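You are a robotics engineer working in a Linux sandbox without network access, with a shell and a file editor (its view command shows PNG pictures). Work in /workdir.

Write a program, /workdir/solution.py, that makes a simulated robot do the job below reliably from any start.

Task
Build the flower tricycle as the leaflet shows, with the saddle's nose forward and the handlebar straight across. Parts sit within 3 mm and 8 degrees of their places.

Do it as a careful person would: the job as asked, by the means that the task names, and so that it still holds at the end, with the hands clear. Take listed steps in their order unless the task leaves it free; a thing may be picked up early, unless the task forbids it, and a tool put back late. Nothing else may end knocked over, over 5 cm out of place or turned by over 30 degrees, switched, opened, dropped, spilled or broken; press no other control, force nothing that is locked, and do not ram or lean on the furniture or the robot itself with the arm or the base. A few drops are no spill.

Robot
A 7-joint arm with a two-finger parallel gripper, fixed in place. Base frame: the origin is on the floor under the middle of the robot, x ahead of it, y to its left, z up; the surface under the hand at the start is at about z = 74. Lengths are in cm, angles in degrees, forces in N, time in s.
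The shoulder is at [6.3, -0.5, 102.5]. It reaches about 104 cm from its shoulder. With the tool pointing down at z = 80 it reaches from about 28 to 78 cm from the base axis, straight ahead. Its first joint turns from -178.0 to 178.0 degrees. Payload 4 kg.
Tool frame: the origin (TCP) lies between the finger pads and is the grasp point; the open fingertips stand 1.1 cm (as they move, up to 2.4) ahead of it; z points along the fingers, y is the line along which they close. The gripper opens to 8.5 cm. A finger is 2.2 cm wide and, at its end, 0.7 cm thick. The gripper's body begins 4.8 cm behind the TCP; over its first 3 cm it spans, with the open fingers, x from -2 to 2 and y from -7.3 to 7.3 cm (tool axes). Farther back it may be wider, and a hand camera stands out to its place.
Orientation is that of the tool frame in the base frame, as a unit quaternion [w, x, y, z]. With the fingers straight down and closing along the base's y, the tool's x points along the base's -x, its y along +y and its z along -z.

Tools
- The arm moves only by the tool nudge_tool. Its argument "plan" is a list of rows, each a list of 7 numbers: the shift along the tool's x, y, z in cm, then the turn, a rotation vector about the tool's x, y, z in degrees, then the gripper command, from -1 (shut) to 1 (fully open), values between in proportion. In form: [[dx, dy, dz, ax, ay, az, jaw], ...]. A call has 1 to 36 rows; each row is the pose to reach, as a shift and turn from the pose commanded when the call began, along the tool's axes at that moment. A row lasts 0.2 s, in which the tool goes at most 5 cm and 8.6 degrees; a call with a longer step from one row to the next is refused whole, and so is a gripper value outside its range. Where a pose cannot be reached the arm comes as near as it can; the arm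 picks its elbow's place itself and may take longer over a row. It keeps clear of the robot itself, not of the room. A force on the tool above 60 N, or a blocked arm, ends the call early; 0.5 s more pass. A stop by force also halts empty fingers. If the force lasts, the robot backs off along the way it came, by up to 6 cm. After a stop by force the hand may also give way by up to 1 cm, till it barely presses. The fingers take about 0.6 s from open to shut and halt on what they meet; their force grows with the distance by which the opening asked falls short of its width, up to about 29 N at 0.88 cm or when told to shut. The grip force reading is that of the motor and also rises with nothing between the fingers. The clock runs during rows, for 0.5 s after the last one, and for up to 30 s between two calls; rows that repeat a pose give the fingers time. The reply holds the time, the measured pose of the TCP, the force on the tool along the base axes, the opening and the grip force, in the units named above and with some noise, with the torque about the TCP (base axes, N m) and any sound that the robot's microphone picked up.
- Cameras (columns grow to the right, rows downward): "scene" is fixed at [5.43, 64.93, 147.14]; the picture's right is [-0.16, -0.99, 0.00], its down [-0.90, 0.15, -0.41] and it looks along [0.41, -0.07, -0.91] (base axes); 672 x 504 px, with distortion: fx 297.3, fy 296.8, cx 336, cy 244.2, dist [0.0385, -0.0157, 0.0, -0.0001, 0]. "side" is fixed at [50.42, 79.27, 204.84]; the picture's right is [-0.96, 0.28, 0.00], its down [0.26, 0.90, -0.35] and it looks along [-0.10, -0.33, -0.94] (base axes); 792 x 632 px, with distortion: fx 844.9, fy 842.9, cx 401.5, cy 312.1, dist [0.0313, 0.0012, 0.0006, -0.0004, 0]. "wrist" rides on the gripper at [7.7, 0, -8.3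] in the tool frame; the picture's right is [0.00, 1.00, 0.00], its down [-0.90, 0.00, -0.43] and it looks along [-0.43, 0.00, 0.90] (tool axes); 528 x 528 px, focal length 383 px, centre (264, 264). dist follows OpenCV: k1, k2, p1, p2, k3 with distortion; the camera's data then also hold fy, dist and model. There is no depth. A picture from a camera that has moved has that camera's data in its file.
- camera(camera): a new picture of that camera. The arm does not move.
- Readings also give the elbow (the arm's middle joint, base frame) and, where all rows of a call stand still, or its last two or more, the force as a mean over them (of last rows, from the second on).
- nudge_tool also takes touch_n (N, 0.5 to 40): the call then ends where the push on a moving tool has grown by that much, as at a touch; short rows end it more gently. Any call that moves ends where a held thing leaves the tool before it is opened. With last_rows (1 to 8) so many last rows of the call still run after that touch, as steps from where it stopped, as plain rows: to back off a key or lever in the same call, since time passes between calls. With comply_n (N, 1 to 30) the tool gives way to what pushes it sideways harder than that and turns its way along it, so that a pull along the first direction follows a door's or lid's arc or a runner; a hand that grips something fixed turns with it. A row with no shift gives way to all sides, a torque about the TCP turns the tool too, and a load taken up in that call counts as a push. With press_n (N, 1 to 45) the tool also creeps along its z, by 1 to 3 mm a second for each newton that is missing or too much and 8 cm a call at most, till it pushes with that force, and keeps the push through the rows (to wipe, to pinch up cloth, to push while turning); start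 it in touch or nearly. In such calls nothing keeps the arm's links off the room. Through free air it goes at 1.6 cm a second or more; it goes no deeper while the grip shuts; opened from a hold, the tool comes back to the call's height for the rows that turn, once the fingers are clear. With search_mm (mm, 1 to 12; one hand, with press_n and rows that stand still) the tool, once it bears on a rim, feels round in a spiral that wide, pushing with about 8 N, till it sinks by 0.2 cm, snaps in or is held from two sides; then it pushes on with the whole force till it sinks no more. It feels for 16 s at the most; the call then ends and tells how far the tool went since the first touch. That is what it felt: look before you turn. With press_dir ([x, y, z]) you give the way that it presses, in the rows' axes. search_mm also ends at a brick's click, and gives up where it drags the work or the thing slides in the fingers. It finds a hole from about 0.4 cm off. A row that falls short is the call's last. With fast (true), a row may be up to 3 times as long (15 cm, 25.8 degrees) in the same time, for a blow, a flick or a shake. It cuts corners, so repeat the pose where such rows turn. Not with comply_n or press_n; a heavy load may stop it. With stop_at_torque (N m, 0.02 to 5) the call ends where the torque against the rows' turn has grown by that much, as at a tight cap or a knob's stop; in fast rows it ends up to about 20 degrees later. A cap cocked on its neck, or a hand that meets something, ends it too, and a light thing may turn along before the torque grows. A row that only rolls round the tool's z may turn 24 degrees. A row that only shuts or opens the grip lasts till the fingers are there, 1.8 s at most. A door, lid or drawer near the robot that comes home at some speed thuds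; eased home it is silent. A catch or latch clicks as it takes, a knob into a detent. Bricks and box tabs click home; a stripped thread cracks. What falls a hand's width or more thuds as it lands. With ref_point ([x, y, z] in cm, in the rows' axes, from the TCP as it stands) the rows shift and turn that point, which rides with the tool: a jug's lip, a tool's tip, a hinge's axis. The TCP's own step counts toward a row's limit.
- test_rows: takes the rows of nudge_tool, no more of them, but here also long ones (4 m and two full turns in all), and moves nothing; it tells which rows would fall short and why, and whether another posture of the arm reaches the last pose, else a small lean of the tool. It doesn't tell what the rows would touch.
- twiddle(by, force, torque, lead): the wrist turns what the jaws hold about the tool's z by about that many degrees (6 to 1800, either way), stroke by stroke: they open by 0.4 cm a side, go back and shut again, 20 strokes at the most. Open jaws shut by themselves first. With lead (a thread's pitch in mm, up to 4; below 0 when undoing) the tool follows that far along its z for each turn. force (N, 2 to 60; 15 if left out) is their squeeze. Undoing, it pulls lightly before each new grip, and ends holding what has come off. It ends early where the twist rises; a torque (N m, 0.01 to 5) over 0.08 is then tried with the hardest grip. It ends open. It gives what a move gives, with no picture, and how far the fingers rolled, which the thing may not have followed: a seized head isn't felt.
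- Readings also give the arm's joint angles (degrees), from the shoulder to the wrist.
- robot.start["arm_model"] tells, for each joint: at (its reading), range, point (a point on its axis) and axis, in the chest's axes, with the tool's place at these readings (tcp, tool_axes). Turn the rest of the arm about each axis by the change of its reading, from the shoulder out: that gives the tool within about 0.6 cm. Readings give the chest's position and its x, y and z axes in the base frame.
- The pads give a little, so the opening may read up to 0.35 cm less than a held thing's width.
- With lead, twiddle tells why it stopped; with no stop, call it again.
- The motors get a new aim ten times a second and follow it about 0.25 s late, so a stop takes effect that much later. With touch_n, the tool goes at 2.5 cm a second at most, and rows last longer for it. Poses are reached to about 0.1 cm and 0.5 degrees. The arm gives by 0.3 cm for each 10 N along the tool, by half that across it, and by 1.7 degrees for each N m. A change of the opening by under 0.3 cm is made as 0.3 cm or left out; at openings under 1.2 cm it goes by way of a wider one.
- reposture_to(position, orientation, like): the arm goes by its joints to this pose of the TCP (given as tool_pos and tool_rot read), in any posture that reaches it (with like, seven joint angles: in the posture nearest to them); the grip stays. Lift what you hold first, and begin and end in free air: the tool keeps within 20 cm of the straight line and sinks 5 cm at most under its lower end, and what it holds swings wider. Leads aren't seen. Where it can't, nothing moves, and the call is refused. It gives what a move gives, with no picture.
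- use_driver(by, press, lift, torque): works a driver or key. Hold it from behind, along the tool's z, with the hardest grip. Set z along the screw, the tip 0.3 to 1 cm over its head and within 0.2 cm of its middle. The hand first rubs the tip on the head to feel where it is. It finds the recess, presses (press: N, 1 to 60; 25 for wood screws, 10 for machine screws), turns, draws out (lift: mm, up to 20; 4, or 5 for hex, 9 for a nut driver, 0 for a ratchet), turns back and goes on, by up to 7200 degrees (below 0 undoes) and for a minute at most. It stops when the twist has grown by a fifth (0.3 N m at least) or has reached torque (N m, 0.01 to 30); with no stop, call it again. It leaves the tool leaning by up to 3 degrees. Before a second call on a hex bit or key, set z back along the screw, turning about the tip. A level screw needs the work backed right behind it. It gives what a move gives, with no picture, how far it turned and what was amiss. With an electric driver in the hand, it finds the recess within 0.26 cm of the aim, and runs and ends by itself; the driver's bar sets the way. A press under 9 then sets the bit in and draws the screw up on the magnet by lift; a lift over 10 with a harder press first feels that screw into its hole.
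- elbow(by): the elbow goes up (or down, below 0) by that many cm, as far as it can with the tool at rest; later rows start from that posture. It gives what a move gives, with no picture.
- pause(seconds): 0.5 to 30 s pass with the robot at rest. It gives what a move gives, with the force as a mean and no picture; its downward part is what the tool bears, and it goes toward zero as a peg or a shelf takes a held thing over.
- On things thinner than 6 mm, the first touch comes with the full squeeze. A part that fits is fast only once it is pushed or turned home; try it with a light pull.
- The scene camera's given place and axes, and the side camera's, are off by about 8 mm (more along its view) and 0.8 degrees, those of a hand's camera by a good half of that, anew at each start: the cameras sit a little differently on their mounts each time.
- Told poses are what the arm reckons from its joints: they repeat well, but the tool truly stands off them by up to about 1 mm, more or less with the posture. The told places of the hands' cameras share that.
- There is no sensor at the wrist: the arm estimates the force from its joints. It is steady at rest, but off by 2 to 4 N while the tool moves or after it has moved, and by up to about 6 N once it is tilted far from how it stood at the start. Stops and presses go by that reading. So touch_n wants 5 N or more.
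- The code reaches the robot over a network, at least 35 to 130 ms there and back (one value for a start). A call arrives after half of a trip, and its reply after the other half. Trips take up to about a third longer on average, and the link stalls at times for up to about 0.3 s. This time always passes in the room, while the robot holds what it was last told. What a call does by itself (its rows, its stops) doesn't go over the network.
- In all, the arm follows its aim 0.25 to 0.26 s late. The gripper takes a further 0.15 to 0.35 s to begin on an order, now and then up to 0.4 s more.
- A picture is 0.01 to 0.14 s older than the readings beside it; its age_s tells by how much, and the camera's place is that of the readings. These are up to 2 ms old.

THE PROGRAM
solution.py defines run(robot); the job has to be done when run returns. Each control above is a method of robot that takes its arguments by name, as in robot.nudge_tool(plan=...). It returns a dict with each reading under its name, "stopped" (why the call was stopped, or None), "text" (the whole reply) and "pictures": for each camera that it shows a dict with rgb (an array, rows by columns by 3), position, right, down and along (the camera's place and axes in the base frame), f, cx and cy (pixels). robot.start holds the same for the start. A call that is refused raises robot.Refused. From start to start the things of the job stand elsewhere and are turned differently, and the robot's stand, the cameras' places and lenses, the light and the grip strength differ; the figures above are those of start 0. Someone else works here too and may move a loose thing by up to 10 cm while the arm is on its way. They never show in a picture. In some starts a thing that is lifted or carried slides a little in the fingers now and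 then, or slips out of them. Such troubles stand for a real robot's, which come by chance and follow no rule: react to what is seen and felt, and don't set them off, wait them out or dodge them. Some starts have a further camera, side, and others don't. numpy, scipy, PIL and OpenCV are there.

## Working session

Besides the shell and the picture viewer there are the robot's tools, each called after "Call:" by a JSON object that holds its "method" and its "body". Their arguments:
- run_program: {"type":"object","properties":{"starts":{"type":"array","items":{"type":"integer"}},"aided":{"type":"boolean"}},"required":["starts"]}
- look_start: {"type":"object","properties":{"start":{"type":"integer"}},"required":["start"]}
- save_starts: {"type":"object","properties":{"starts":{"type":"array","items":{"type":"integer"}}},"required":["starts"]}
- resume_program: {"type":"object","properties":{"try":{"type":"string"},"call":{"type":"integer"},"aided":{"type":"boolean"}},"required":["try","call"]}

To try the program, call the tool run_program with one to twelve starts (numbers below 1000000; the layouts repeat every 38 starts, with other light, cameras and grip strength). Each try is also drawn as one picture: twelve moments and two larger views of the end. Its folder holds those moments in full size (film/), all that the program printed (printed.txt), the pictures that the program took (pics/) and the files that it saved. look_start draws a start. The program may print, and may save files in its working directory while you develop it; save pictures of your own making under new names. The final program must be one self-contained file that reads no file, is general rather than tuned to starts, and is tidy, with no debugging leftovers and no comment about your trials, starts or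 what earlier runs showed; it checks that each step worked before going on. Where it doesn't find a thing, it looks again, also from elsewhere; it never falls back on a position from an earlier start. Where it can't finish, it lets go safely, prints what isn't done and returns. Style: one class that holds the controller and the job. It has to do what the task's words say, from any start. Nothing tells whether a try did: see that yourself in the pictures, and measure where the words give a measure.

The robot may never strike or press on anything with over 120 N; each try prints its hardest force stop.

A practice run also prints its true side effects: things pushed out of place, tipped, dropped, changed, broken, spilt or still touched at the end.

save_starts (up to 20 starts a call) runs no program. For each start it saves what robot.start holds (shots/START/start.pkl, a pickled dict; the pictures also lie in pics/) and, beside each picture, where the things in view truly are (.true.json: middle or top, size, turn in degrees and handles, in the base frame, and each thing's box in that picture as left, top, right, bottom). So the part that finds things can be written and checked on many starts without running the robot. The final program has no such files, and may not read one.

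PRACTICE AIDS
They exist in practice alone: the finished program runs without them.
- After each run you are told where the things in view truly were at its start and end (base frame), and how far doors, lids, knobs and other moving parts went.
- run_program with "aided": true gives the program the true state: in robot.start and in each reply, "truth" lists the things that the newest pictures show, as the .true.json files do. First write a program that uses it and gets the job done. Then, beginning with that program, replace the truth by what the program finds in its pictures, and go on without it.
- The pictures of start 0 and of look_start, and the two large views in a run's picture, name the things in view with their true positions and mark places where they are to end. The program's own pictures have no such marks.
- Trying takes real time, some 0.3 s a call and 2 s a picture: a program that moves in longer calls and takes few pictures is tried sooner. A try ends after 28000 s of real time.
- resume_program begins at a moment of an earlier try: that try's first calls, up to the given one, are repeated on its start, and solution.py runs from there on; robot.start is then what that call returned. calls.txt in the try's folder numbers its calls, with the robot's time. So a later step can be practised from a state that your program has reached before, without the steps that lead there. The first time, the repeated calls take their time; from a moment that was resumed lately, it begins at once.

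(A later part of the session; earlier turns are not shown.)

```bash
cd /workdir; grep -h -o '"name": "leaflet"[^}]*' shots/*/pics/000_s*.true.json | sort -u | head -8; grep -h -o '"name": "[^"]*"' shots/*/pics/*.true.json | sort | uniq -c; grep -h -o '"name": "wheel stand"[^}]*' shots/3/pics/*.true.json; python3 - <<'E'
import json,glob
ks=set()
for f in glob.glob('shots/*/pics/*.true.json'):
    for t in json.load(open(f))['things']:
        ks|=set(t)
print(ks)
E
```

```text
"name": "leaflet", "centre": [44.9, 68.2, 87.3], "size": [42.0, 19.3, 26.5], "yaw": -33.0, "tilt": 0, "foot_top_z": [74.0, 100.5], "box": [-15, 296, 228, 508]
"name": "leaflet", "centre": [44.9, 68.2, 87.3], "size": [42.0, 19.3, 26.5], "yaw": -33.0, "tilt": 0, "foot_top_z": [74.0, 100.5], "box": [542, 136, 687, 426]
"name": "leaflet", "centre": [47.3, 64.7, 87.3], "size": [42.0, 19.3, 26.5], "yaw": -36.0, "tilt": 0, "foot_top_z": [74.0, 100.5], "box": [127, -9, 414, 171]
"name": "leaflet", "centre": [47.3, 64.7, 87.3], "size": [42.0, 19.3, 26.5], "yaw": -36.0, "tilt": 0, "foot_top_z": [74.0, 100.5], "box": [215, 159, 311, 233]
"name": "leaflet", "centre": [57.1, 60.7, 87.3], "size": [42.0, 19.3, 26.5], "yaw": -41.0, "tilt": 0, "foot_top_z": [74.0, 100.5], "box": [105, 101, 280, 351]
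"name": "leaflet", "centre": [57.1, 60.7, 87.3], "size": [42.0, 19.3, 26.5], "yaw": -41.0, "tilt": 0, "foot_top_z": [74.0, 100.5], "box": [480, 86, 664, 362]
"name": "leaflet", "centre": [57.2, 67.2, 87.3], "size": [42.0, 19.3, 26.5], "yaw": -43.0, "tilt": 0, "foot_top_z": [74.0, 100.5], "box": [-15, 351, 326, 508]
"name": "leaflet", "centre": [57.2, 67.2, 87.3], "size": [42.0, 19.3, 26.5], "yaw": -43.0, "tilt": 0, "foot_top_z": [74.0, 100.5], "box": [135, 1, 435, 192]
     78 "name": "axle rest"
    114 "name": "black saddle"
    114 "name": "blue-headed axle"
    342 "name": "coiled paper wheel"
    114 "name": "gold handlebar"
     39 "name": "leaflet"
    228 "name": "orange paper rose"
     57 "name": "pin block"
    228 "name": "red linchpin"
    114 "name": "tricycle frame"
     57 "name": "wheel stand"
    114 "name": "woven flower holder"
"name": "wheel stand", "centre": [20.4, 59.2, 75.0], "size": [9.0, 18.0, 2.0], "yaw": -80.0, "tilt": 0, "foot_top_z": [74.0, 76.0], "box": [325, 276, 394, 360]
"name": "wheel stand", "centre": [20.4, 59.2, 75.0], "size": [9.0, 18.0, 2.0], "yaw": -80.0, "tilt": 0, "foot_top_z": [74.0, 76.0], "box": [244, 432, 312, 551]
"name": "wheel stand", "centre": [20.4, 59.2, 75.0], "size": [9.0, 18.0, 2.0], "yaw": -80.0, "tilt": 0, "foot_top_z": [74.0, 76.0], "box": [368, 174, 459, 334]
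{'centre', 'name', 'size', 'tilt', 'foot_top_z', 'box', 'yaw'}
```

Call:
{"method": "look_start", "body": {"start": 11}}

```text
t: 0.0
tool_pos: [42.95, 16.5, 101.9]
tool_rot: [0.0, 0.0, 1.0, 0.0]
wrist_force: [0.0, 0.0, 0.0]
ft_torque: [0.0, 0.0, 0.0]
width: 8.53
grasp_force: 0.0
joint angles: [-4.5, 18.9, -38.5, 93.3, 12.3, 72.0, 143.8]
elbow: [19.21, -1.72, 142.4]
chest position: [0.01, -0.01, 102.47]
chest axes: [[1.0, -0.0004, 0.0], [0.0004, 1.0, 0.0], [0.0, 0.0, 1.0]]
pictures: runs/003_start11/pics/000_scene.png, runs/003_start11/pics/000_wrist.png, runs/003_start11/pics/000_side.png
```

View /workdir/runs/003_start11/pics/000_side.png

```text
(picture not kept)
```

```bash
mkdir -p /workdir/dev; cd /workdir; cat > dev/base.py <<'E'
import numpy as np, cv2, pickle
from scipy.spatial.transform import Rotation as Rot
CAM_P=np.array([7.7,0,-8.3]); 
_a=np.array([-0.4307,0,0.9024]);_a/=np.linalg.norm(_a)
CAM_R=np.column_stack([[0,1,0],np.cross(_a,[0,1,0]),_a])
def unit(v):
    v=np.asarray(v,float); return v/np.linalg.norm(v)
def q2R(q): return Rot.from_quat([q[1],q[2],q[3],q[0]]).as_matrix()
def R2q(R):
    q=Rot.from_matrix(R).as_quat(); return [q[3],q[0],q[1],q[2]]
def rv(v): return Rot.from_rotvec(np.radians(v)).as_matrix()
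def down(yaw):
    return rv([0,0,yaw])@np.diag([-1.,1,-1])
class B:
    def __init__(s,robot):
        s.r=robot; s.last=robot.start; s.p=np.array(s.last['tool_pos'],float); s.R=q2R(s.last['tool_rot']); s.jaw=1.0; s.n=0
    def rows(s,p,R,jaw,v=4.5,w=8.0):
        d=s.R.T@(p-s.p); a=np.degrees(Rot.from_matrix(s.R.T@R).as_rotvec())
        n=int(max(1,np.ceil(np.linalg.norm(d)/v),np.ceil(np.linalg.norm(a)/w)))
        return [list(d*k/n)+list(a*k/n)+[jaw] for k in range(1,n+1)]
    def move(s,p=None,R=None,jaw=None,v=4.5,w=8.0,hold=0,**kw):
        p=s.p if p is None else np.array(p,float); R=s.R if R is None else R
        if jaw is not None: s.jaw=jaw
        rows=s.rows(p,R,s.jaw,v,w)
        if len(rows)+hold>36:
            m=rows[29]; s.move(s.p+s.R@m[:3],s.R@rv(m[3:6]),v=v,w=w,**kw); return s.move(p,R,v=v,w=w,hold=hold,**kw)
        rows+= [rows[-1]]*hold
        r=s.r.nudge_tool(plan=[[float(x) for x in q] for q in rows],**kw); s.last=r
        pm=np.array(r['tool_pos']);Rm=q2R(r['tool_rot'])
        e=np.linalg.norm(pm-p)
        print('move',np.round(p,2),'->',r['tool_pos'],'err %.2f %.2f'%(e,np.degrees(Rot.from_matrix(Rm.T@R).magnitude())),'F',r['wrist_force'],'w',r['width'],r['stopped'],r['joint angles'])
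        if r['stopped'] or e>0.5: s.p,s.R=pm,Rm
        else: s.p,s.R=p,R
        return r
    def campose(s,eye,at,xhint):
        z=unit(np.array(at,float)-eye); x=unit(np.array(xhint,float)-z*np.dot(z,xhint)); 
        C=np.column_stack([x,np.cross(z,x),z]); R=C@CAM_R.T
        return np.array(eye,float)-R@CAM_P,R
    def snap(s,name,cam='wrist'):
        r=s.r.camera(camera=cam); pickle.dump(r,open(f'{name}.pkl','wb')); return r
E
cat > dev/e1.py <<'E'
def run(robot):
    b=B(robot)
    print([m for m in dir(robot) if not m.startswith('_')])
    c=np.array([75.5,4.6,87.3]); n=rv([0,0,-4])@unit([-np.sin(np.radians(63)),0,np.cos(np.radians(63))]); u=rv([0,0,-4])@np.array([0,1,0]); up=np.cross(u,n); 
    if up[2]<0: up=-up
    r=b.move([42,4,104],down(180-1))
    print(r['text']); print(r.keys(), r['pictures'].keys())
    k=0
    for (a,h,d) in [(0,0,36),(12,4,22),(0,4,22),(-12,4,22),(-12,-5,22),(0,-5,22),(12,-5,22)]:
        at=c+a*u+h*up
        eye=at+d*unit(n+[0,0,0.25])
        p,R=b.campose(eye,at,-u)
        b.move(p,R); b.snap(f'leaf{k}'); k+=1
E
cat dev/base.py dev/e1.py > solution.py
```

```text
(no output)
```

Call:
{"method": "run_program", "body": {"starts": [11], "aided": true}}

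```text
start 11: the program ran to its end; ended at 10 s after 15 calls; force stops 0; side effects: none; picture: runs/004_start11/film.png
truly, at the start (base frame, cm): tricycle frame middle [41.8, 1.2, 80.5], turned -83.0 degrees; coiled paper wheel middle [32.4, 28.8, 79.1], turned -89.0 degrees; coiled paper wheel middle [38.9, 28.9, 79.1], turned -89.0 degrees; coiled paper wheel middle [45.4, 29.3, 79.1], turned -89.0 degrees; red linchpin middle [62.7, -0.1, 74.8], turned -103.0 degrees; orange paper rose middle [34.2, -31.4, 76.2], turned 177.0 degrees; red linchpin middle [44.5, -44.9, 74.8], turned -35.0 degrees; orange paper rose middle [66.6, -22.3, 76.2], turned 147.0 degrees; black saddle middle [60.6, -49.2, 75.2], turned -27.0 degrees; gold handlebar middle [54.0, -37.3, 77.5], turned -90.0 degrees; blue-headed axle middle [31.8, -20.2, 76.1], turned -60.0 degrees; woven flower holder middle [33.3, -39.0, 75.7], turned 36.0 degrees; wheel stand middle [38.9, 29.0, 75.0], turned -89.0 degrees; leaflet middle [78.0, 4.4, 87.3], turned -94.0 degrees
truly, at the end (base frame, cm): tricycle frame middle [41.8, 1.2, 80.5], turned -83.0 degrees; coiled paper wheel middle [32.4, 28.8, 79.1], turned -89.0 degrees; coiled paper wheel middle [38.9, 28.9, 79.1], turned -89.0 degrees; coiled paper wheel middle [45.4, 29.3, 79.1], turned -89.0 degrees; red linchpin middle [62.7, -0.1, 74.8], turned -103.0 degrees; orange paper rose middle [34.2, -31.4, 76.2], turned 177.0 degrees; red linchpin middle [44.5, -44.9, 74.8], turned -35.0 degrees; orange paper rose middle [66.6, -22.3, 76.2], turned 147.0 degrees; black saddle middle [60.6, -49.2, 75.2], turned -27.0 degrees; gold handlebar middle [54.0, -37.3, 77.5], turned -90.0 degrees; blue-headed axle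 middle [31.8, -20.2, 76.1], turned -60.0 degrees; woven flower holder middle [33.3, -39.0, 75.7], turned 36.0 degrees; wheel stand middle [38.9, 29.0, 75.0], turned -89.0 degrees; leaflet middle [78.0, 4.4, 87.3], turned -94.0 degrees; axle rest middle [31.4, -20.5, 75.1], turned -60.0 degrees
['Refused', 'start']
move [ 42.   4. 104.] -> [42.5, 10.79, 102.79] err 6.92 97.44 F [-0.3, -0.8, 0.3] w 8.53 None [-23.4, 68.0, -122.9, 96.0, 61.4, 117.4, 175.3]
t: 2.9
tool_pos: [42.5, 10.79, 102.79]
tool_rot: [0.001, -0.653, 0.757, 0.0]
wrist_force: [-0.3, -0.8, 0.3]
ft_torque: [0.06, -0.02, -0.03]
width: 8.53
grasp_force: 0.0
joint angles: [-23.4, 68.0, -122.9, 96.0, 61.4, 117.4, 175.3]
elbow: [41.0, -16.8, 118.71]
out of reach, approached as far as the arm can: row 11 (row 11: joint 6, 7 at its end (1 is at the shoulder); short by 0.3 cm and 4.0 degrees)
joints allow a turn about the tool's z of: [360.0, 0.0]
chest position: [0.01, -0.01, 102.47]
chest axes: [[1.0, 0.0, 0.0], [0.0, 1.0, 0.0], [0.0, 0.0, 1.0]]
dict_keys(['stopped', 'text', 't', 'tool_pos', 'tool_rot', 'wrist_force', 'ft_torque', 'width', 'grasp_force', 'joint angles', 'elbow', 'out of reach, approached as far as the arm can', "joints allow a turn about the tool's z of", 'chest position', 'chest axes', 'truth', 'pictures']) dict_keys([])
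move [ 53.69   6.12 100.27] -> [42.47, 10.84, 102.81] err 12.44 115.76 F [-0.1, -0.9, 0.4] w 8.53 None [-23.3, 67.8, -122.7, 95.9, 61.4, 117.5, 175.2]
move [67.3  17.2  95.16] -> [42.54, 10.91, 102.7] err 26.64 114.83 F [-0.3, -1.0, -0.3] w 8.53 None [-23.1, 67.7, -122.6, 96.4, 61.9, 117.4, 175.4]
move [66.46  5.23 95.16] -> [42.55, 10.93, 102.61] err 25.69 114.57 F [-0.3, -0.7, 0.1] w 8.53 None [-22.9, 67.6, -122.3, 96.6, 62.0, 117.4, 175.3]
move [65.63 -6.74 95.16] -> [42.55, 10.94, 102.62] err 30.01 114.19 F [-0.8, -1.2, 0.7] w 8.53 None [-22.9, 67.6, -122.5, 96.9, 62.1, 117.3, 175.5]
move [61.55 -6.45 87.14] -> [42.55, 10.86, 102.46] err 29.93 113.85 F [0.1, -1.1, 0.0] w 8.53 None [-22.8, 67.5, -122.1, 97.1, 62.3, 117.4, 175.4]
move [62.39  5.52 87.14] -> [42.56, 10.87, 102.43] err 25.61 113.22 F [-0.9, -1.3, 0.4] w 8.53 None [-22.7, 67.4, -122.1, 97.6, 62.6, 117.3, 175.5]
move [63.23 17.49 87.14] -> [42.58, 10.97, 102.22] err 26.39 112.50 F [-1.6, -0.2, -0.2] w 8.53 None [-22.6, 67.4, -122.0, 98.2, 63.0, 117.1, 175.5]
```

```bash
cd /workdir; cat >> dev/base.py <<'E'
class Arm:
    def __init__(s,start):
        m=start['arm_model']; C=np.array(start['chest axes']).T; o=np.array(start['chest position'])
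        s.q0=np.array(m['at']); s.lim=np.array(m['range']); s.pt=np.array(m['point'])@C.T+o; ax=np.array(m['axis'])@C.T
        s.ax=ax/np.linalg.norm(ax,axis=1)[:,None]; s.tcp=C@m['tcp']+o; s.R0=C@np.array(m['tool_axes']).T
    def fk(s,q):
        R=np.eye(3);t=np.zeros(3);P=[];A=[]
        for i in range(7):
            P.append(R@s.pt[i]+t);A.append(R@s.ax[i])
            Q=rv(s.ax[i]*(q[i]-s.q0[i])); t=t+R@(s.pt[i]-Q@s.pt[i]); R=R@Q
        return R@s.tcp+t,R@s.R0,np.array(P),np.array(A)
    def ik(s,p,R,q,it=60,m=6):
        q=np.array(q,float)
        for _ in range(it):
            a,Q,P,A=s.fk(q); e=np.r_[p-a,20*Rot.from_matrix(R@Q.T).as_rotvec()]
            if np.linalg.norm(e)<0.02: return q
            J=np.vstack([np.cross(A,a-P).T,20*A.T])
            d=np.degrees(J.T@np.linalg.solve(J@J.T+4*np.eye(6),e)); d*=min(1,25/abs(d).max())
            q=np.clip(q+d,s.lim[:,0]+m,s.lim[:,1]-m)
        return None
def repost(b,p,R,like=None):
    kw={} if like is None else dict(like=[float(x) for x in like])
    r=b.r.reposture_to(position=[float(x) for x in p],orientation=[float(x) for x in R2q(R)],**kw); b.last=r; b.p=np.array(p,float); b.R=R
    print('repost',np.round(p,2),r['tool_pos'],r['joint angles'],r['t'],r['stopped'])
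    return r
E
cat > /tmp/t.py <<'E'
exec(open('dev/base.py').read())
st=pickle.load(open('shots/11/start.pkl','rb'))
a=Arm(st)
np.set_printoptions(precision=3,suppress=True)
print(a.fk(np.zeros(7)))
print(a.fk([-23.4, 68.0, -122.9, 96.0, 61.4, 117.4, 175.3])[:2])
st=pickle.load(open('shots/0/start.pkl','rb'))
a=Arm(st)
print(a.fk(np.zeros(7)))
for y in range(0,360,45):
    print(y,a.ik(np.array([50,0,90]),down(y),[0,30,0,90,0,60,((180-y)+180)%360-180]))
E
python3 /tmp/t.py
```

```text
(array([  6.007,   0.107, 206.932]), array([[-1., -0., -0.],
       [ 0., -1., -0.],
       [-0., -0.,  1.]]), array([[  6.01 ,  -0.012,  89.63 ],
       [  6.013,  -0.554, 102.47 ],
       [  6.013,  -1.187, 123.507],
       [  6.009,  -0.546, 144.543],
       [  6.01 ,   0.09 , 165.39 ],
       [  6.003,   0.105, 175.982],
       [  6.006,   0.116, 192.732]]), array([[ 0.,  0.,  1.],
       [ 0.,  1.,  0.],
       [ 0., -0., -1.],
       [ 0.,  1.,  0.],
       [ 0.,  0., -1.],
       [ 0.,  1.,  0.],
       [ 0.,  0., -1.]]))
(array([ 42.483,  10.801, 102.796]), array([[-0.147, -0.989,  0.001],
       [-0.989,  0.147,  0.002],
       [-0.002, -0.001, -1.   ]]))
(array([  6.009,   0.157, 206.923]), array([[-1.,  0., -0.],
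       [-0., -1.,  0.],
       [-0.,  0.,  1.]]), array([[  6.01 ,   0.021,  89.62 ],
       [  6.011,  -0.514, 102.46 ],
       [  6.013,  -1.152, 123.503],
       [  6.012,  -0.512, 144.539],
       [  6.015,   0.117, 165.38 ],
       [  6.018,   0.145, 175.973],
       [  6.015,   0.156, 192.713]]), array([[ 0.,  0.,  1.],
       [-0.,  1.,  0.],
       [-0.,  0., -1.],
       [-0.,  1., -0.],
       [ 0., -0., -1.],
       [-0.,  1., -0.],
       [ 0., -0., -1.]]))
0 [  13.843   27.377   20.111  101.045  -11.331   53.562 -169.   ]
45 None
90 None
135 [ 15.306  27.559  22.277 101.132 -12.598  53.75  -32.798]
180 [ -0.329  26.825  -0.169 100.493   0.102  52.686   0.11 ]
225 [-15.783  28.959 -22.642  99.88   13.394  53.814  32.698]
270 [-29.976  34.842 -45.755  99.354  28.813  58.196  63.658]
315 None
```

```bash
cd /workdir; cat > dev/e1.py <<'E'
def run(robot):
    b=B(robot); arm=Arm(robot.start)
    c=np.array([75.5,4.6,87.3]); n=rv([0,0,-4])@unit([-np.sin(np.radians(63)),0,np.cos(np.radians(63))]); u=rv([0,0,-4])@np.array([0,1,0]); up=np.cross(u,n); 
    if up[2]<0: up=-up
    k=0
    for (a,h,d) in [(0,0,36),(12,4,22),(0,4,22),(-12,4,22),(-12,-6,22),(0,-6,22),(12,-6,22)]:
        at=c+a*u+h*up
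        eye=at+d*unit(n+[0,0,0.4])
        p,R=b.campose(eye,at,u)
        q=arm.ik(p,R,[0,0,0,110,0,-30,0]); print(q)
        if k==0:
            repost(b,[45,4,112],down(180),[0,20,0,90,0,60,0])
        repost(b,p,R,q)
        b.snap(f'leaf{k}'); k+=1
E
cat dev/base.py dev/e1.py > solution.py
```

```text
(no output)
```

Call:
{"method": "run_program", "body": {"starts": [11], "aided": true}}

```text
start 11: the program ran to its end; ended at 30 s after 15 calls; force stops 0; side effects: none; picture: runs/005_start11/film.png
truly, at the start (base frame, cm): tricycle frame middle [41.8, 1.2, 80.5], turned -83.0 degrees; coiled paper wheel middle [32.4, 28.8, 79.1], turned -89.0 degrees; coiled paper wheel middle [38.9, 28.9, 79.1], turned -89.0 degrees; coiled paper wheel middle [45.4, 29.3, 79.1], turned -89.0 degrees; red linchpin middle [62.7, -0.1, 74.8], turned -103.0 degrees; orange paper rose middle [34.2, -31.4, 76.2], turned 177.0 degrees; red linchpin middle [44.5, -44.9, 74.8], turned -35.0 degrees; orange paper rose middle [66.6, -22.3, 76.2], turned 147.0 degrees; black saddle middle [60.6, -49.2, 75.2], turned -27.0 degrees; gold handlebar middle [54.0, -37.3, 77.5], turned -90.0 degrees; blue-headed axle middle [31.8, -20.2, 76.1], turned -60.0 degrees; woven flower holder middle [33.3, -39.0, 75.7], turned 36.0 degrees; wheel stand middle [38.9, 29.0, 75.0], turned -89.0 degrees; leaflet middle [78.0, 4.4, 87.3], turned -94.0 degrees
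truly, at the end (base frame, cm): tricycle frame middle [41.8, 1.2, 80.5], turned -83.0 degrees; coiled paper wheel middle [32.4, 28.8, 79.1], turned -89.0 degrees; coiled paper wheel middle [38.9, 28.9, 79.1], turned -89.0 degrees; coiled paper wheel middle [45.4, 29.3, 79.1], turned -89.0 degrees; red linchpin middle [62.7, -0.1, 74.8], turned -103.0 degrees; orange paper rose middle [34.2, -31.4, 76.2], turned 177.0 degrees; red linchpin middle [44.5, -44.9, 74.8], turned -35.0 degrees; orange paper rose middle [66.6, -22.3, 76.2], turned 147.0 degrees; black saddle middle [60.6, -49.2, 75.2], turned -27.0 degrees; gold handlebar middle [54.0, -37.3, 77.5], turned -90.0 degrees; blue-headed axle middle [31.8, -20.2, 76.1], turned -60.0 degrees; woven flower holder middle [33.3, -39.0, 75.7], turned 36.0 degrees; leaflet middle [78.0, 4.4, 87.3], turned -94.0 degrees; wheel stand middle [38.9, 29.0, 75.0], turned -89.0 degrees; small enamel tin middle [84.0, 51.2, 77.6], turned -104.0 degrees
[ 34.66664791  18.93883136  36.86966367  85.66869653 169.
 -58.50515582  -1.29341008]
repost [ 45   4 112] [45.0, 4.01, 112.02] [5.7, 10.7, -0.2, 80.8, 0.3, 88.5, -5.9] 8.3 None
repost [ 59.69   5.71 107.17] [59.66, 5.73, 107.19] [35.5, 19.0, 38.0, 85.8, 168.6, -58.4, -1.1] 17.7 None
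[ 28.57197765  40.97065567  24.12602436  58.99728537 169.
 -62.66804245 -13.2876913 ]
repost [ 72.42  16.84 101.04] [72.45, 16.87, 101.04] [28.9, 41.0, 24.8, 59.2, 168.5, -62.4, -13.0] 19.9 None
[ 16.24015096  35.69097855  19.76169537  67.90676211 169.
 -57.58673406  -1.80683578]
repost [ 71.58   4.87 101.04] [71.63, 4.97, 101.04] [17.8, 36.0, 22.8, 68.1, 166.6, -57.7, -0.3] 22.3 None
[  4.79485552  34.75094877  21.41263516  69.86382497 162.78031165
 -57.36702411  13.69097126]
repost [ 70.74  -7.1  101.04] [70.75, -7.04, 101.06] [5.0, 34.7, 21.9, 70.1, 162.1, -57.2, 14.1] 23.9 None
[  7.56161031  34.08237673  23.24402131  89.46226195 156.54152237
 -39.86107032  21.35595903]
repost [66.21 -6.78 92.13] [66.23, -6.8, 92.13] [8.3, 34.3, 24.6, 89.3, 155.1, -40.3, 22.6] 26.5 None
[ 20.98126113  35.03841085  23.1365927   87.6797545  163.91204339
 -39.68820624   2.57404199]
repost [67.05  5.19 92.13] [67.08, 5.26, 92.16] [22.4, 35.4, 25.4, 87.6, 161.7, -40.2, 4.3] 28.4 None
[ 32.71306599  39.3755071   23.65555117  79.60007754 169.
 -44.17163062 -13.96136165]
repost [67.89 17.16 92.13] [67.93, 17.21, 92.12] [36.2, 40.5, 30.3, 79.6, 162.5, -45.1, -9.2] 30.1 None
```

```bash
cd /workdir; ls runs/005_start11 runs/005_start11/pics; cat runs/005_start11/calls.txt | cut -c1-200; python3 - <<'E'
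import cv2,numpy as np,glob
fs=sorted(glob.glob('runs/005_start11/pics/*wrist.png'))
print(fs)
im=[cv2.imread(f)[::-1,::-1] for f in fs[-7:]]
cv2.imwrite('pics/l0.png',cv2.resize(im[0],None,fx=2,fy=2,interpolation=cv2.INTER_CUBIC))
cv2.imwrite('pics/l1.png',np.vstack([np.hstack(im[1:4]),np.hstack(im[4:7][::-1])]))
E
```

```text
runs/005_start11:
calls.txt
film
film.png
leaf0.pkl
leaf1.pkl
leaf2.pkl
leaf3.pkl
leaf4.pkl
leaf5.pkl
leaf6.pkl
pics
printed.txt
solution.py

runs/005_start11/pics:
000_scene.json
000_scene.png
000_side.json
000_side.png
000_wrist.json
000_wrist.png
005_wrist.json
005_wrist.png
007_wrist.json
007_wrist.png
009_wrist.json
009_wrist.png
012_wrist.json
012_wrist.png
014_wrist.json
014_wrist.png
016_wrist.json
016_wrist.png
019_wrist.json
019_wrist.png
1 8.3 s reposture_to
2 17.7 s reposture_to
3 17.8 s camera
4 19.9 s reposture_to
5 20.1 s camera
6 22.3 s reposture_to
7 22.4 s camera
8 23.9 s reposture_to
9 24.1 s camera
10 26.5 s reposture_to
11 26.6 s camera
12 28.4 s reposture_to
13 28.5 s camera
14 30.1 s reposture_to
15 30.2 s camera
['runs/005_start11/pics/000_wrist.png', 'runs/005_start11/pics/005_wrist.png', 'runs/005_start11/pics/007_wrist.png', 'runs/005_start11/pics/009_wrist.png', 'runs/005_start11/pics/012_wrist.png', 'runs/005_start11/pics/014_wrist.png', 'runs/005_start11/pics/016_wrist.png', 'runs/005_start11/pics/019_wrist.png']
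```

View /workdir/pics/l1.png

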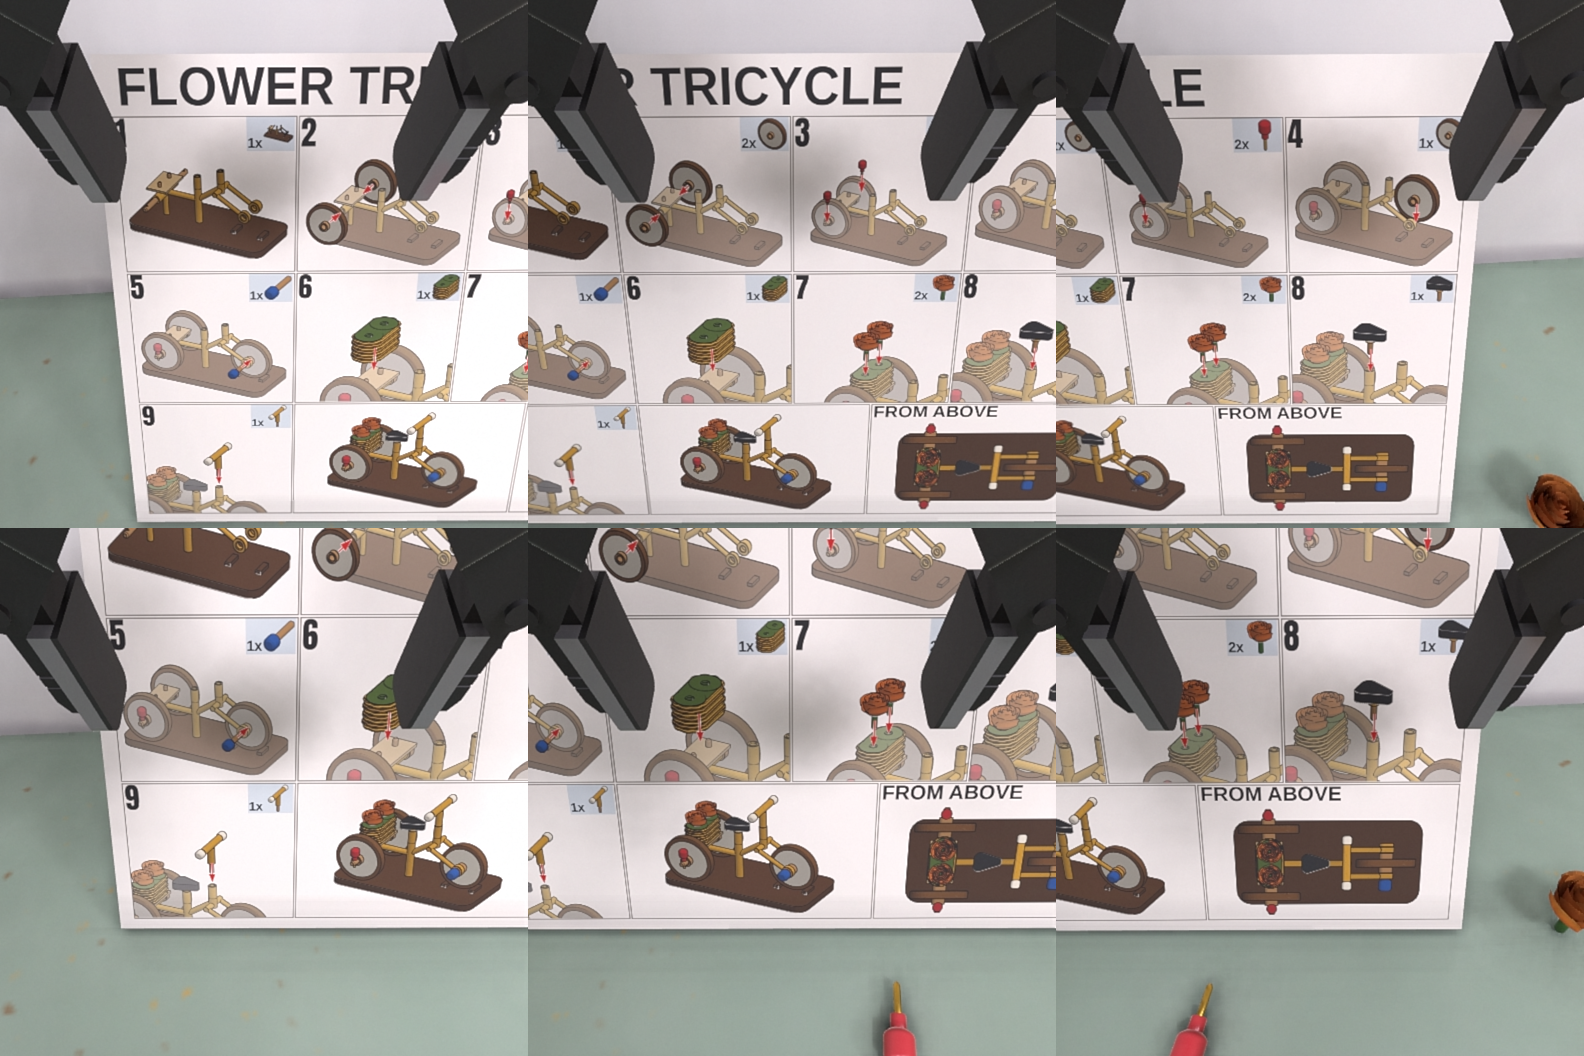

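```bash
cd /workdir; cat >> dev/base.py <<'E'
def view(b,arm,at,d,az,el,name,rolls=range(0,360,20),zmin=89):
    """camera at distance d from at, direction az / elevation el"""
    at=np.array(at,float); dirv=np.array([np.cos(np.radians(el))*np.cos(np.radians(az)),np.cos(np.radians(el))*np.sin(np.radians(az)),np.sin(np.radians(el))])
    eye=at+d*dirv; side=np.array([-np.sin(np.radians(az)),np.cos(np.radians(az)),0]); best=None
    q0=np.array(b.last['joint angles'])
    for ro in rolls:
        p,R=b.campose(eye,at,rv(dirv*ro)@side)
        pts=np.array([[0,5,1.5],[0,-5,1.5],[4,0,-12],[-4,0,-12],[0,7,-5],[0,-7,-5],[10,0,-8],[5,0,-25],[-5,0,-25]])@R.T+p
        if pts[:,2].min()<zmin: continue
        a1=np.degrees(np.arctan2(p[1],p[0]-6))
        for seed in [q0]+[[a1,25,0,95,0,60,k] for k in(-100,100)]:
            q=arm.ik(p,R,seed)
            if q is None: continue
            P=arm.fk(q)[2]
            if P[3,2]<115 or P[5,2]<95 or P[5,0]>72: continue
            c=np.abs(q-q0).max()+np.abs(q[4])*0.5+abs(q[2])*0.5+R[2,2]*100
            if best is None or c<best[0]: best=(c,p,R,q)
    if best is None: print('no view',name); return
    _,p,R,q=best
    if b.p[2]<100: b.move(b.p+[0,0,100-b.p[2]])
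    try:
        repost(b,[p[0],p[1],max(p[2],100)],R,q)
        if p[2]<100: b.move(p,R)
    except Exception as e:
        print('refused',name,e); return
    return b.snap(name)
E
cat > dev/e1.py <<'E'
def run(robot):
    b=B(robot); arm=Arm(robot.start)
    repost(b,[45,4,112],down(180),[0,20,0,90,0,60,0])
    F=np.array([41.8,1.2,80.5]); f=rv([0,0,-83])@[1,0,0]
    view(b,arm,F,34,0,89,'f0')
    view(b,arm,F,34,187,50,'f1')
    view(b,arm,F,34,7,60,'f2')
    view(b,arm,F,34,-83,50,'f3')
    view(b,arm,F,34,97,50,'f4')
    for k,s in enumerate((-9.5,0,7)):
        view(b,arm,F+f*s+[0,0,1],20,0,89,f'g{k}a')
        view(b,arm,F+f*s+[0,0,1],22,187,50,f'g{k}b')
        view(b,arm,F+f*s+[0,0,1],22,-83 if s>=0 else 97,50,f'g{k}c')
    for k,(at,az) in enumerate([([38.9,29,79],90),([31.8,-20.2,76],30),([33.3,-39,76],-54),([54,-37.3,78],180),([60.6,-49.2,75],180),([44.5,-44.9,74.8],55),([34.2,-31.4,76.2],0)]):
        d=26 if k==0 else 15
        view(b,arm,at,d,0,89,f'p{k}a',zmin=80)
        view(b,arm,at,d+1,az,45,f'p{k}b',zmin=80)
        view(b,arm,at,d+1,az+90,45,f'p{k}c',zmin=80)
E
cat dev/base.py dev/e1.py > solution.py
```

```text
(no output)
```

Call:
{"method": "run_program", "body": {"starts": [11], "aided": true}}

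```text
start 11: the program ran to its end; ended at 175 s after 89 calls; force stops 0; side effects: none; picture: runs/006_start11/film.png
truly, at the start (base frame, cm): tricycle frame middle [41.8, 1.2, 80.5], turned -83.0 degrees; coiled paper wheel middle [32.4, 28.8, 79.1], turned -89.0 degrees; coiled paper wheel middle [38.9, 28.9, 79.1], turned -89.0 degrees; coiled paper wheel middle [45.4, 29.3, 79.1], turned -89.0 degrees; red linchpin middle [62.7, -0.1, 74.8], turned -103.0 degrees; orange paper rose middle [34.2, -31.4, 76.2], turned 177.0 degrees; red linchpin middle [44.5, -44.9, 74.8], turned -35.0 degrees; orange paper rose middle [66.6, -22.3, 76.2], turned 147.0 degrees; black saddle middle [60.6, -49.2, 75.2], turned -27.0 degrees; gold handlebar middle [54.0, -37.3, 77.5], turned -90.0 degrees; blue-headed axle middle [31.8, -20.2, 76.1], turned -60.0 degrees; woven flower holder middle [33.3, -39.0, 75.7], turned 36.0 degrees; wheel stand middle [38.9, 29.0, 75.0], turned -89.0 degrees; leaflet middle [78.0, 4.4, 87.3], turned -94.0 degrees
truly, at the end (base frame, cm): tricycle frame middle [41.8, 1.2, 80.5], turned -83.0 degrees; coiled paper wheel middle [32.4, 28.8, 79.1], turned -89.0 degrees; coiled paper wheel middle [38.9, 28.9, 79.1], turned -89.0 degrees; coiled paper wheel middle [45.4, 29.3, 79.1], turned -89.0 degrees; red linchpin middle [62.7, -0.1, 74.8], turned -103.0 degrees; orange paper rose middle [34.2, -31.4, 76.2], turned 177.0 degrees; red linchpin middle [44.5, -44.9, 74.8], turned -35.0 degrees; orange paper rose middle [66.6, -22.3, 76.2], turned 147.0 degrees; black saddle middle [60.6, -49.2, 75.2], turned -27.0 degrees; gold handlebar middle [54.0, -37.3, 77.5], turned -90.0 degrees; blue-headed axle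 middle [31.8, -20.2, 76.1], turned -60.0 degrees; woven flower holder middle [33.3, -39.0, 75.7], turned 36.0 degrees; axle rest middle [31.4, -20.5, 75.1], turned -60.0 degrees; pin block middle [50.0, -30.5, 75.2], turned -90.0 degrees
, 4.6, 72.0, -3.1, 76.0, 3.5]
move [ 34.06 -40.04 100.  ] -> [33.99, -40.02, 99.96] err 0.08 0.35 F [0.1, -0.1, -0.7] w 8.53 None [-52.5, 41.4, 5.6, 57.4, -2.7, 100.4, 3.4]
repost [ 34.34 -38.24 100.  ] [34.34, -38.24, 100.03] [-38.7, 27.0, 4.2, 83.0, 17.8, 74.6, 73.0] 127.4 None
move [ 34.34 -38.24  82.06] -> [34.41, -38.25, 82.03] err 0.08 0.20 F [0.4, -0.8, 0.9] w 8.53 None [-37.7, 40.8, 5.7, 96.7, 20.8, 48.6, 63.5]
move [ 34.34 -38.24 100.  ] -> [34.32, -38.27, 100.05] err 0.06 0.24 F [-0.5, -1.0, 0.6] w 8.53 None [-38.9, 27.0, 3.9, 82.9, 17.9, 74.7, 72.9]
repost [ 51.49 -39.47 100.  ] [51.55, -39.52, 99.96] [-65.9, 46.8, -30.7, 54.9, -2.9, 80.7, 84.4] 133.3 None
move [ 51.49 -39.47  82.24] -> [51.5, -39.49, 82.29] err 0.06 0.09 F [0.4, -0.4, -0.8] w 8.53 None [-67.0, 57.0, -28.9, 69.4, -1.1, 58.0, 90.6]
move [ 51.49 -39.47 100.  ] -> [51.48, -39.49, 100.06] err 0.06 0.07 F [-2.4, 2.1, -0.5] w 8.53 None [-65.7, 46.5, -30.0, 55.1, -3.4, 80.7, 84.7]
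repost [ 52.57 -36.15 100.  ] [52.62, -36.13, 100.05] [-47.7, 26.6, -9.4, 85.2, -2.9, 47.2, -122.0] 147.6 None
move [ 52.57 -36.15  83.91] -> [52.52, -36.13, 83.88] err 0.06 0.26 F [-0.1, -1.4, 0.4] w 8.53 None [-47.8, 39.1, -9.5, 98.0, -2.5, 22.2, -119.9]
move [ 52.57 -36.15 100.  ] -> [52.52, -36.12, 99.93] err 0.09 0.28 F [0.3, -1.4, -0.4] w 8.53 None [-47.8, 26.6, -9.6, 85.5, -2.8, 47.0, -121.9]
repost [ 54.   -38.59 100.  ] [53.95, -38.42, 99.81] [-47.3, 64.3, -18.8, 11.7, 1.7, 116.8, -52.4] 155.8 None
move [ 54.   -38.59  84.06] -> [54.0, -38.56, 84.02] err 0.05 0.61 F [0.0, 1.2, 0.1] w 8.53 None [-50.8, 65.1, -17.7, 40.0, 1.4, 88.7, -49.1]
no view p4a
no view p4b
no view p4c
no view p5a
no view p5b
no view p5c
no view p6a
move [ 54.   -38.59 100.  ] -> [53.91, -38.49, 99.86] err 0.19 0.70 F [0.1, 0.4, -1.3] w 8.53 None [-47.2, 63.7, -16.3, 12.7, -0.5, 116.2, -52.1]
repost [ 35.49 -31.4  100.  ] [35.51, -31.4, 99.97] [-43.2, 30.2, -8.0, 78.3, 15.3, 88.1, 33.0] 164.1 None
move [ 35.49 -31.4   82.26] -> [35.52, -31.37, 82.3] err 0.06 0.10 F [1.5, -0.7, 2.0] w 8.53 None [-41.9, 42.7, -5.7, 92.0, 17.5, 62.5, 26.6]
move [ 35.49 -31.4  100.  ] -> [35.54, -31.47, 99.94] err 0.11 0.15 F [0.6, -1.0, 0.0] w 8.53 None [-42.2, 30.2, -6.2, 78.1, 14.6, 88.0, 33.7]
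repost [ 34.2  -30.11 100.  ] [34.24, -30.16, 99.94] [-72.3, 14.1, -44.9, 107.6, 32.4, 57.0, 102.2] 172.8 None
move [ 34.2  -30.11  82.26] -> [34.18, -30.18, 82.29] err 0.08 0.26 F [-1.1, -0.7, 0.5] w 8.53 None [-56.7, 32.3, -28.8, 123.2, 65.0, 34.6, 65.6]
```

```bash
cd /workdir; mkdir -p data/e1; cp runs/006_start11/*.pkl data/e1/; ls data/e1; cat > dev/mont.py <<'E'
import sys,pickle,cv2,numpy as np
def load(f):
    r=pickle.load(open(f,'rb')); p=list(r['pictures'].values())[0]; return p
def mont(ims,cols):
    h=max(i.shape[0] for i in ims); w=max(i.shape[1] for i in ims)
    rows=(len(ims)+cols-1)//cols; g=np.zeros((rows*h,cols*w,3),np.uint8)
    for k,i in enumerate(ims): g[k//cols*h:k//cols*h+i.shape[0],k%cols*w:k%cols*w+i.shape[1]]=i
    return g
if __name__=='__main__':
    out,cols=sys.argv[1],int(sys.argv[2]); ims=[]
    for f in sys.argv[3:]:
        im=load(f)['rgb'][...,::-1].copy() if f.endswith('pkl') else cv2.imread(f)
        cv2.putText(im,f.split('/')[-1][:-4],(5,20),0,0.6,(0,0,255),2); ims.append(im)
    cv2.imwrite(out,mont(ims,cols))
E
python3 dev/mont.py pics/a.png 3 data/e1/f*.pkl data/e1/g1a.pkl; python3 dev/mont.py pics/b.png 3 data/e1/g0*.pkl data/e1/g2*.pkl
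```

```text
f0.pkl
f2.pkl
f3.pkl
f4.pkl
g0a.pkl
g0b.pkl
g0c.pkl
g1a.pkl
g1b.pkl
g1c.pkl
g2a.pkl
g2b.pkl
g2c.pkl
p0a.pkl
p0b.pkl
p0c.pkl
p1b.pkl
p2b.pkl
p2c.pkl
p3a.pkl
p3b.pkl
p3c.pkl
p6b.pkl
p6c.pkl
```

View /workdir/pics/a.png

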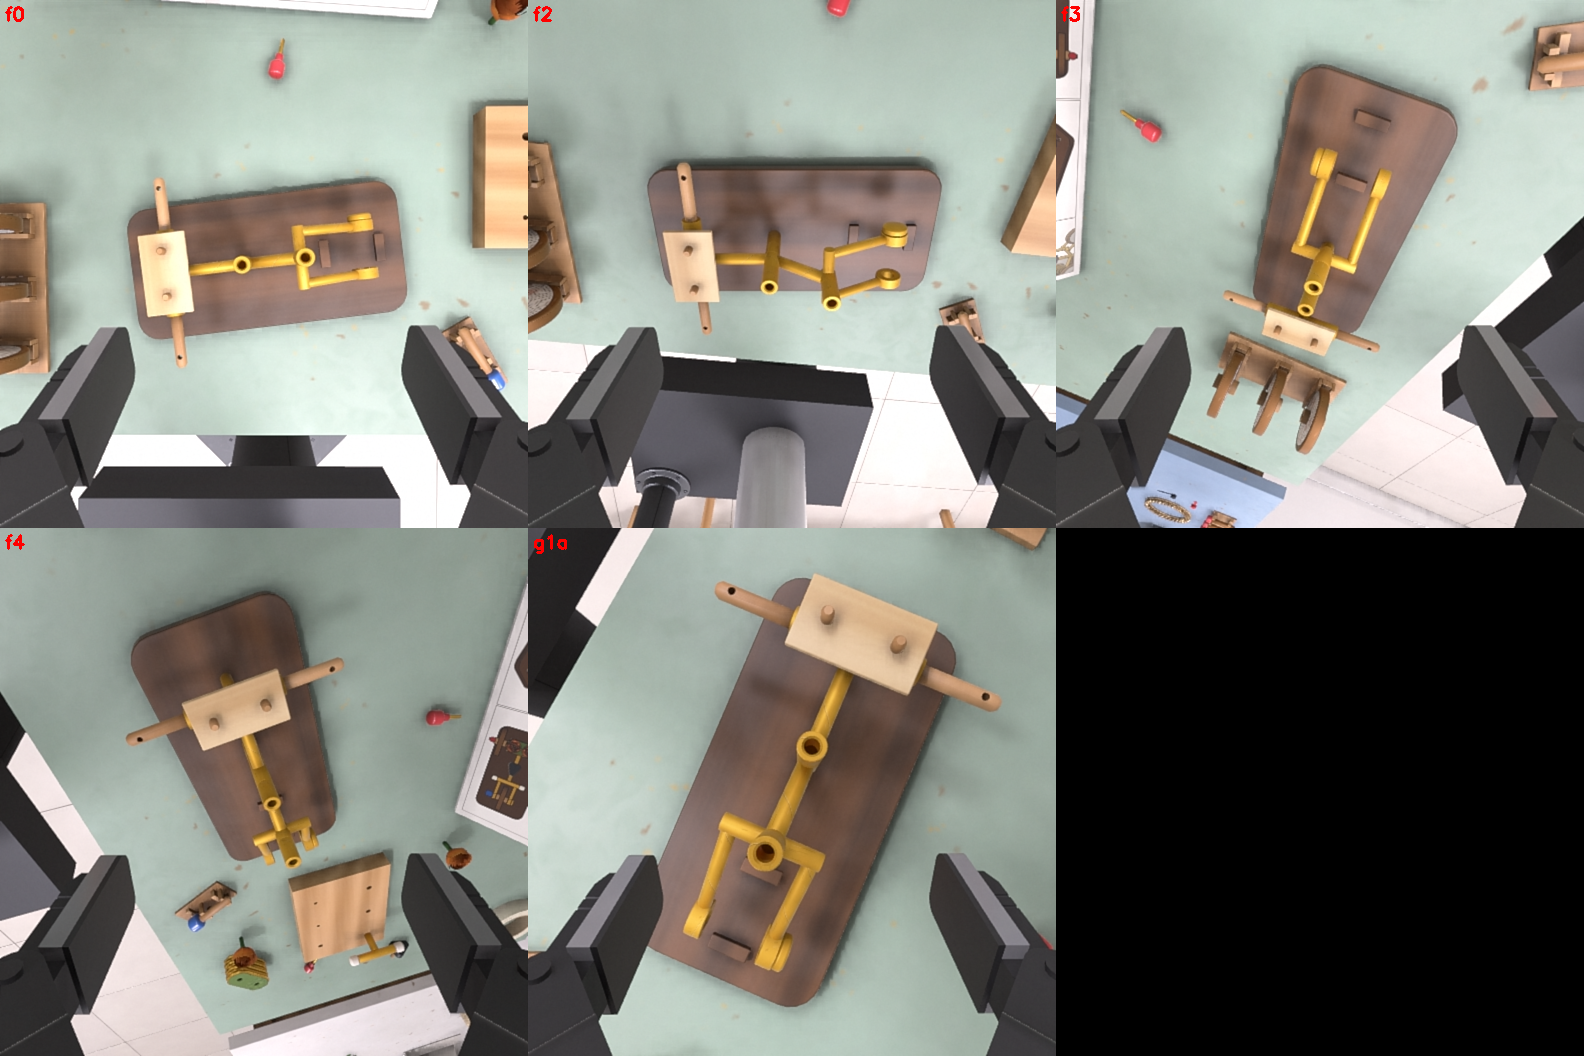

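View /workdir/pics/b.png

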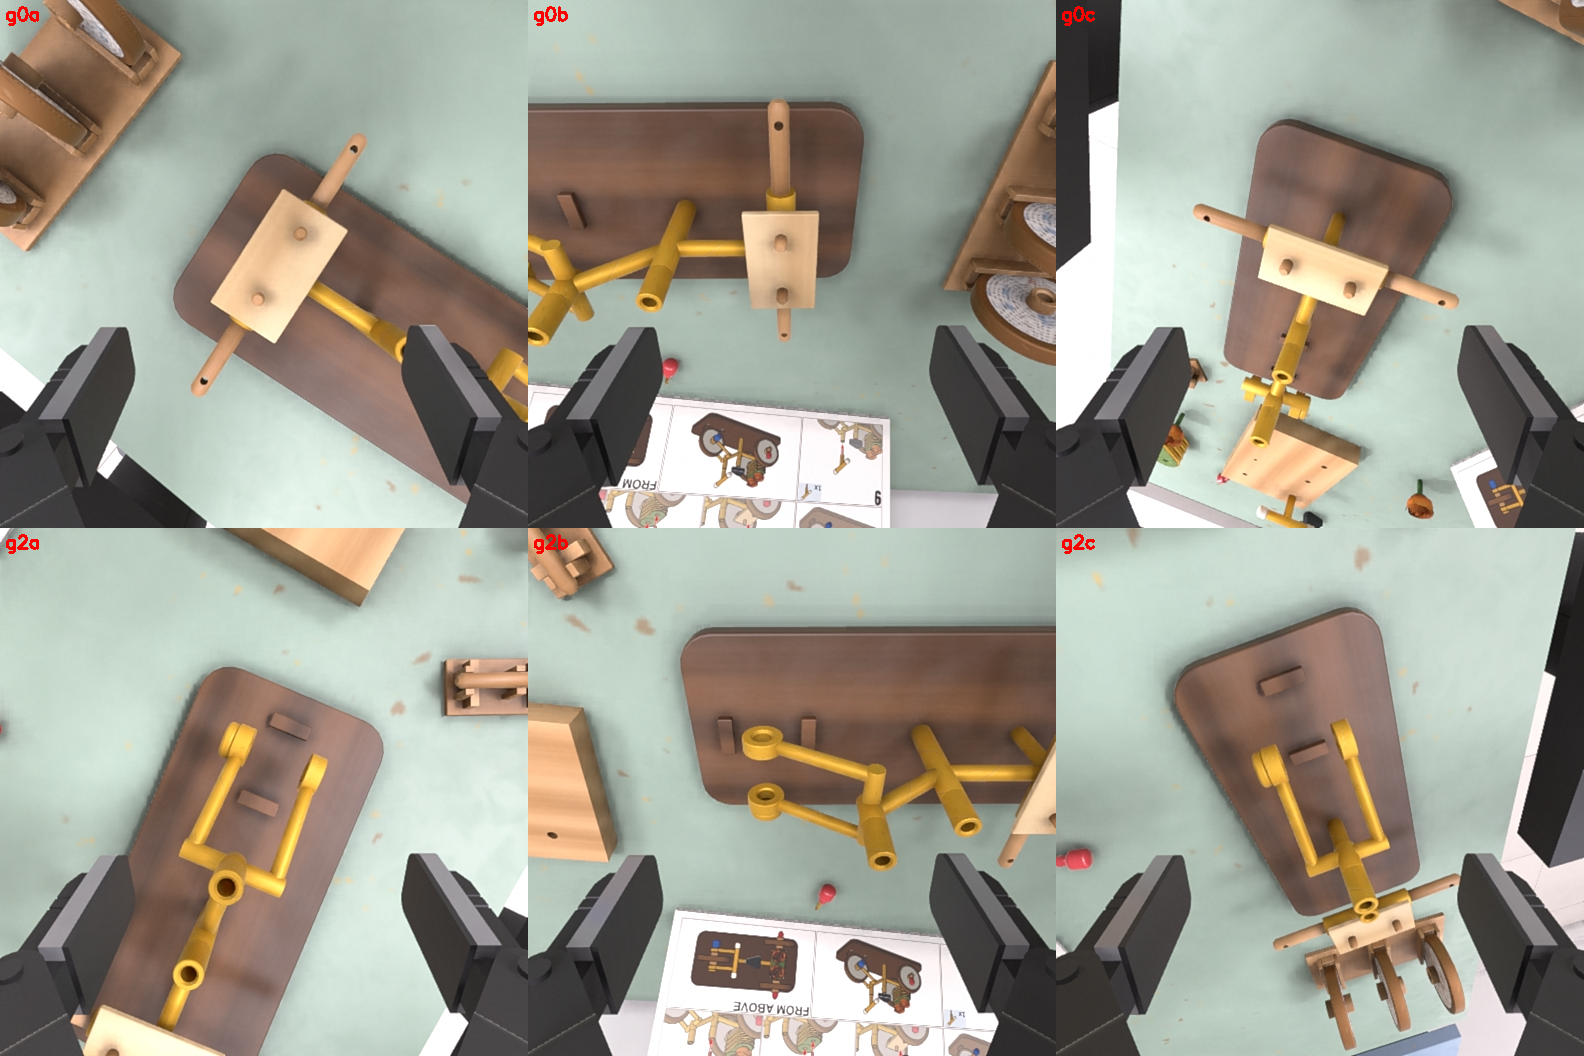

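```bash
cd /workdir; python3 dev/mont.py pics/a.png 3 data/e1/p0[ab].pkl data/e1/p1b.pkl data/e1/p2b.pkl data/e1/p3b.pkl data/e1/p6b.pkl
```

```text
(no output)
```

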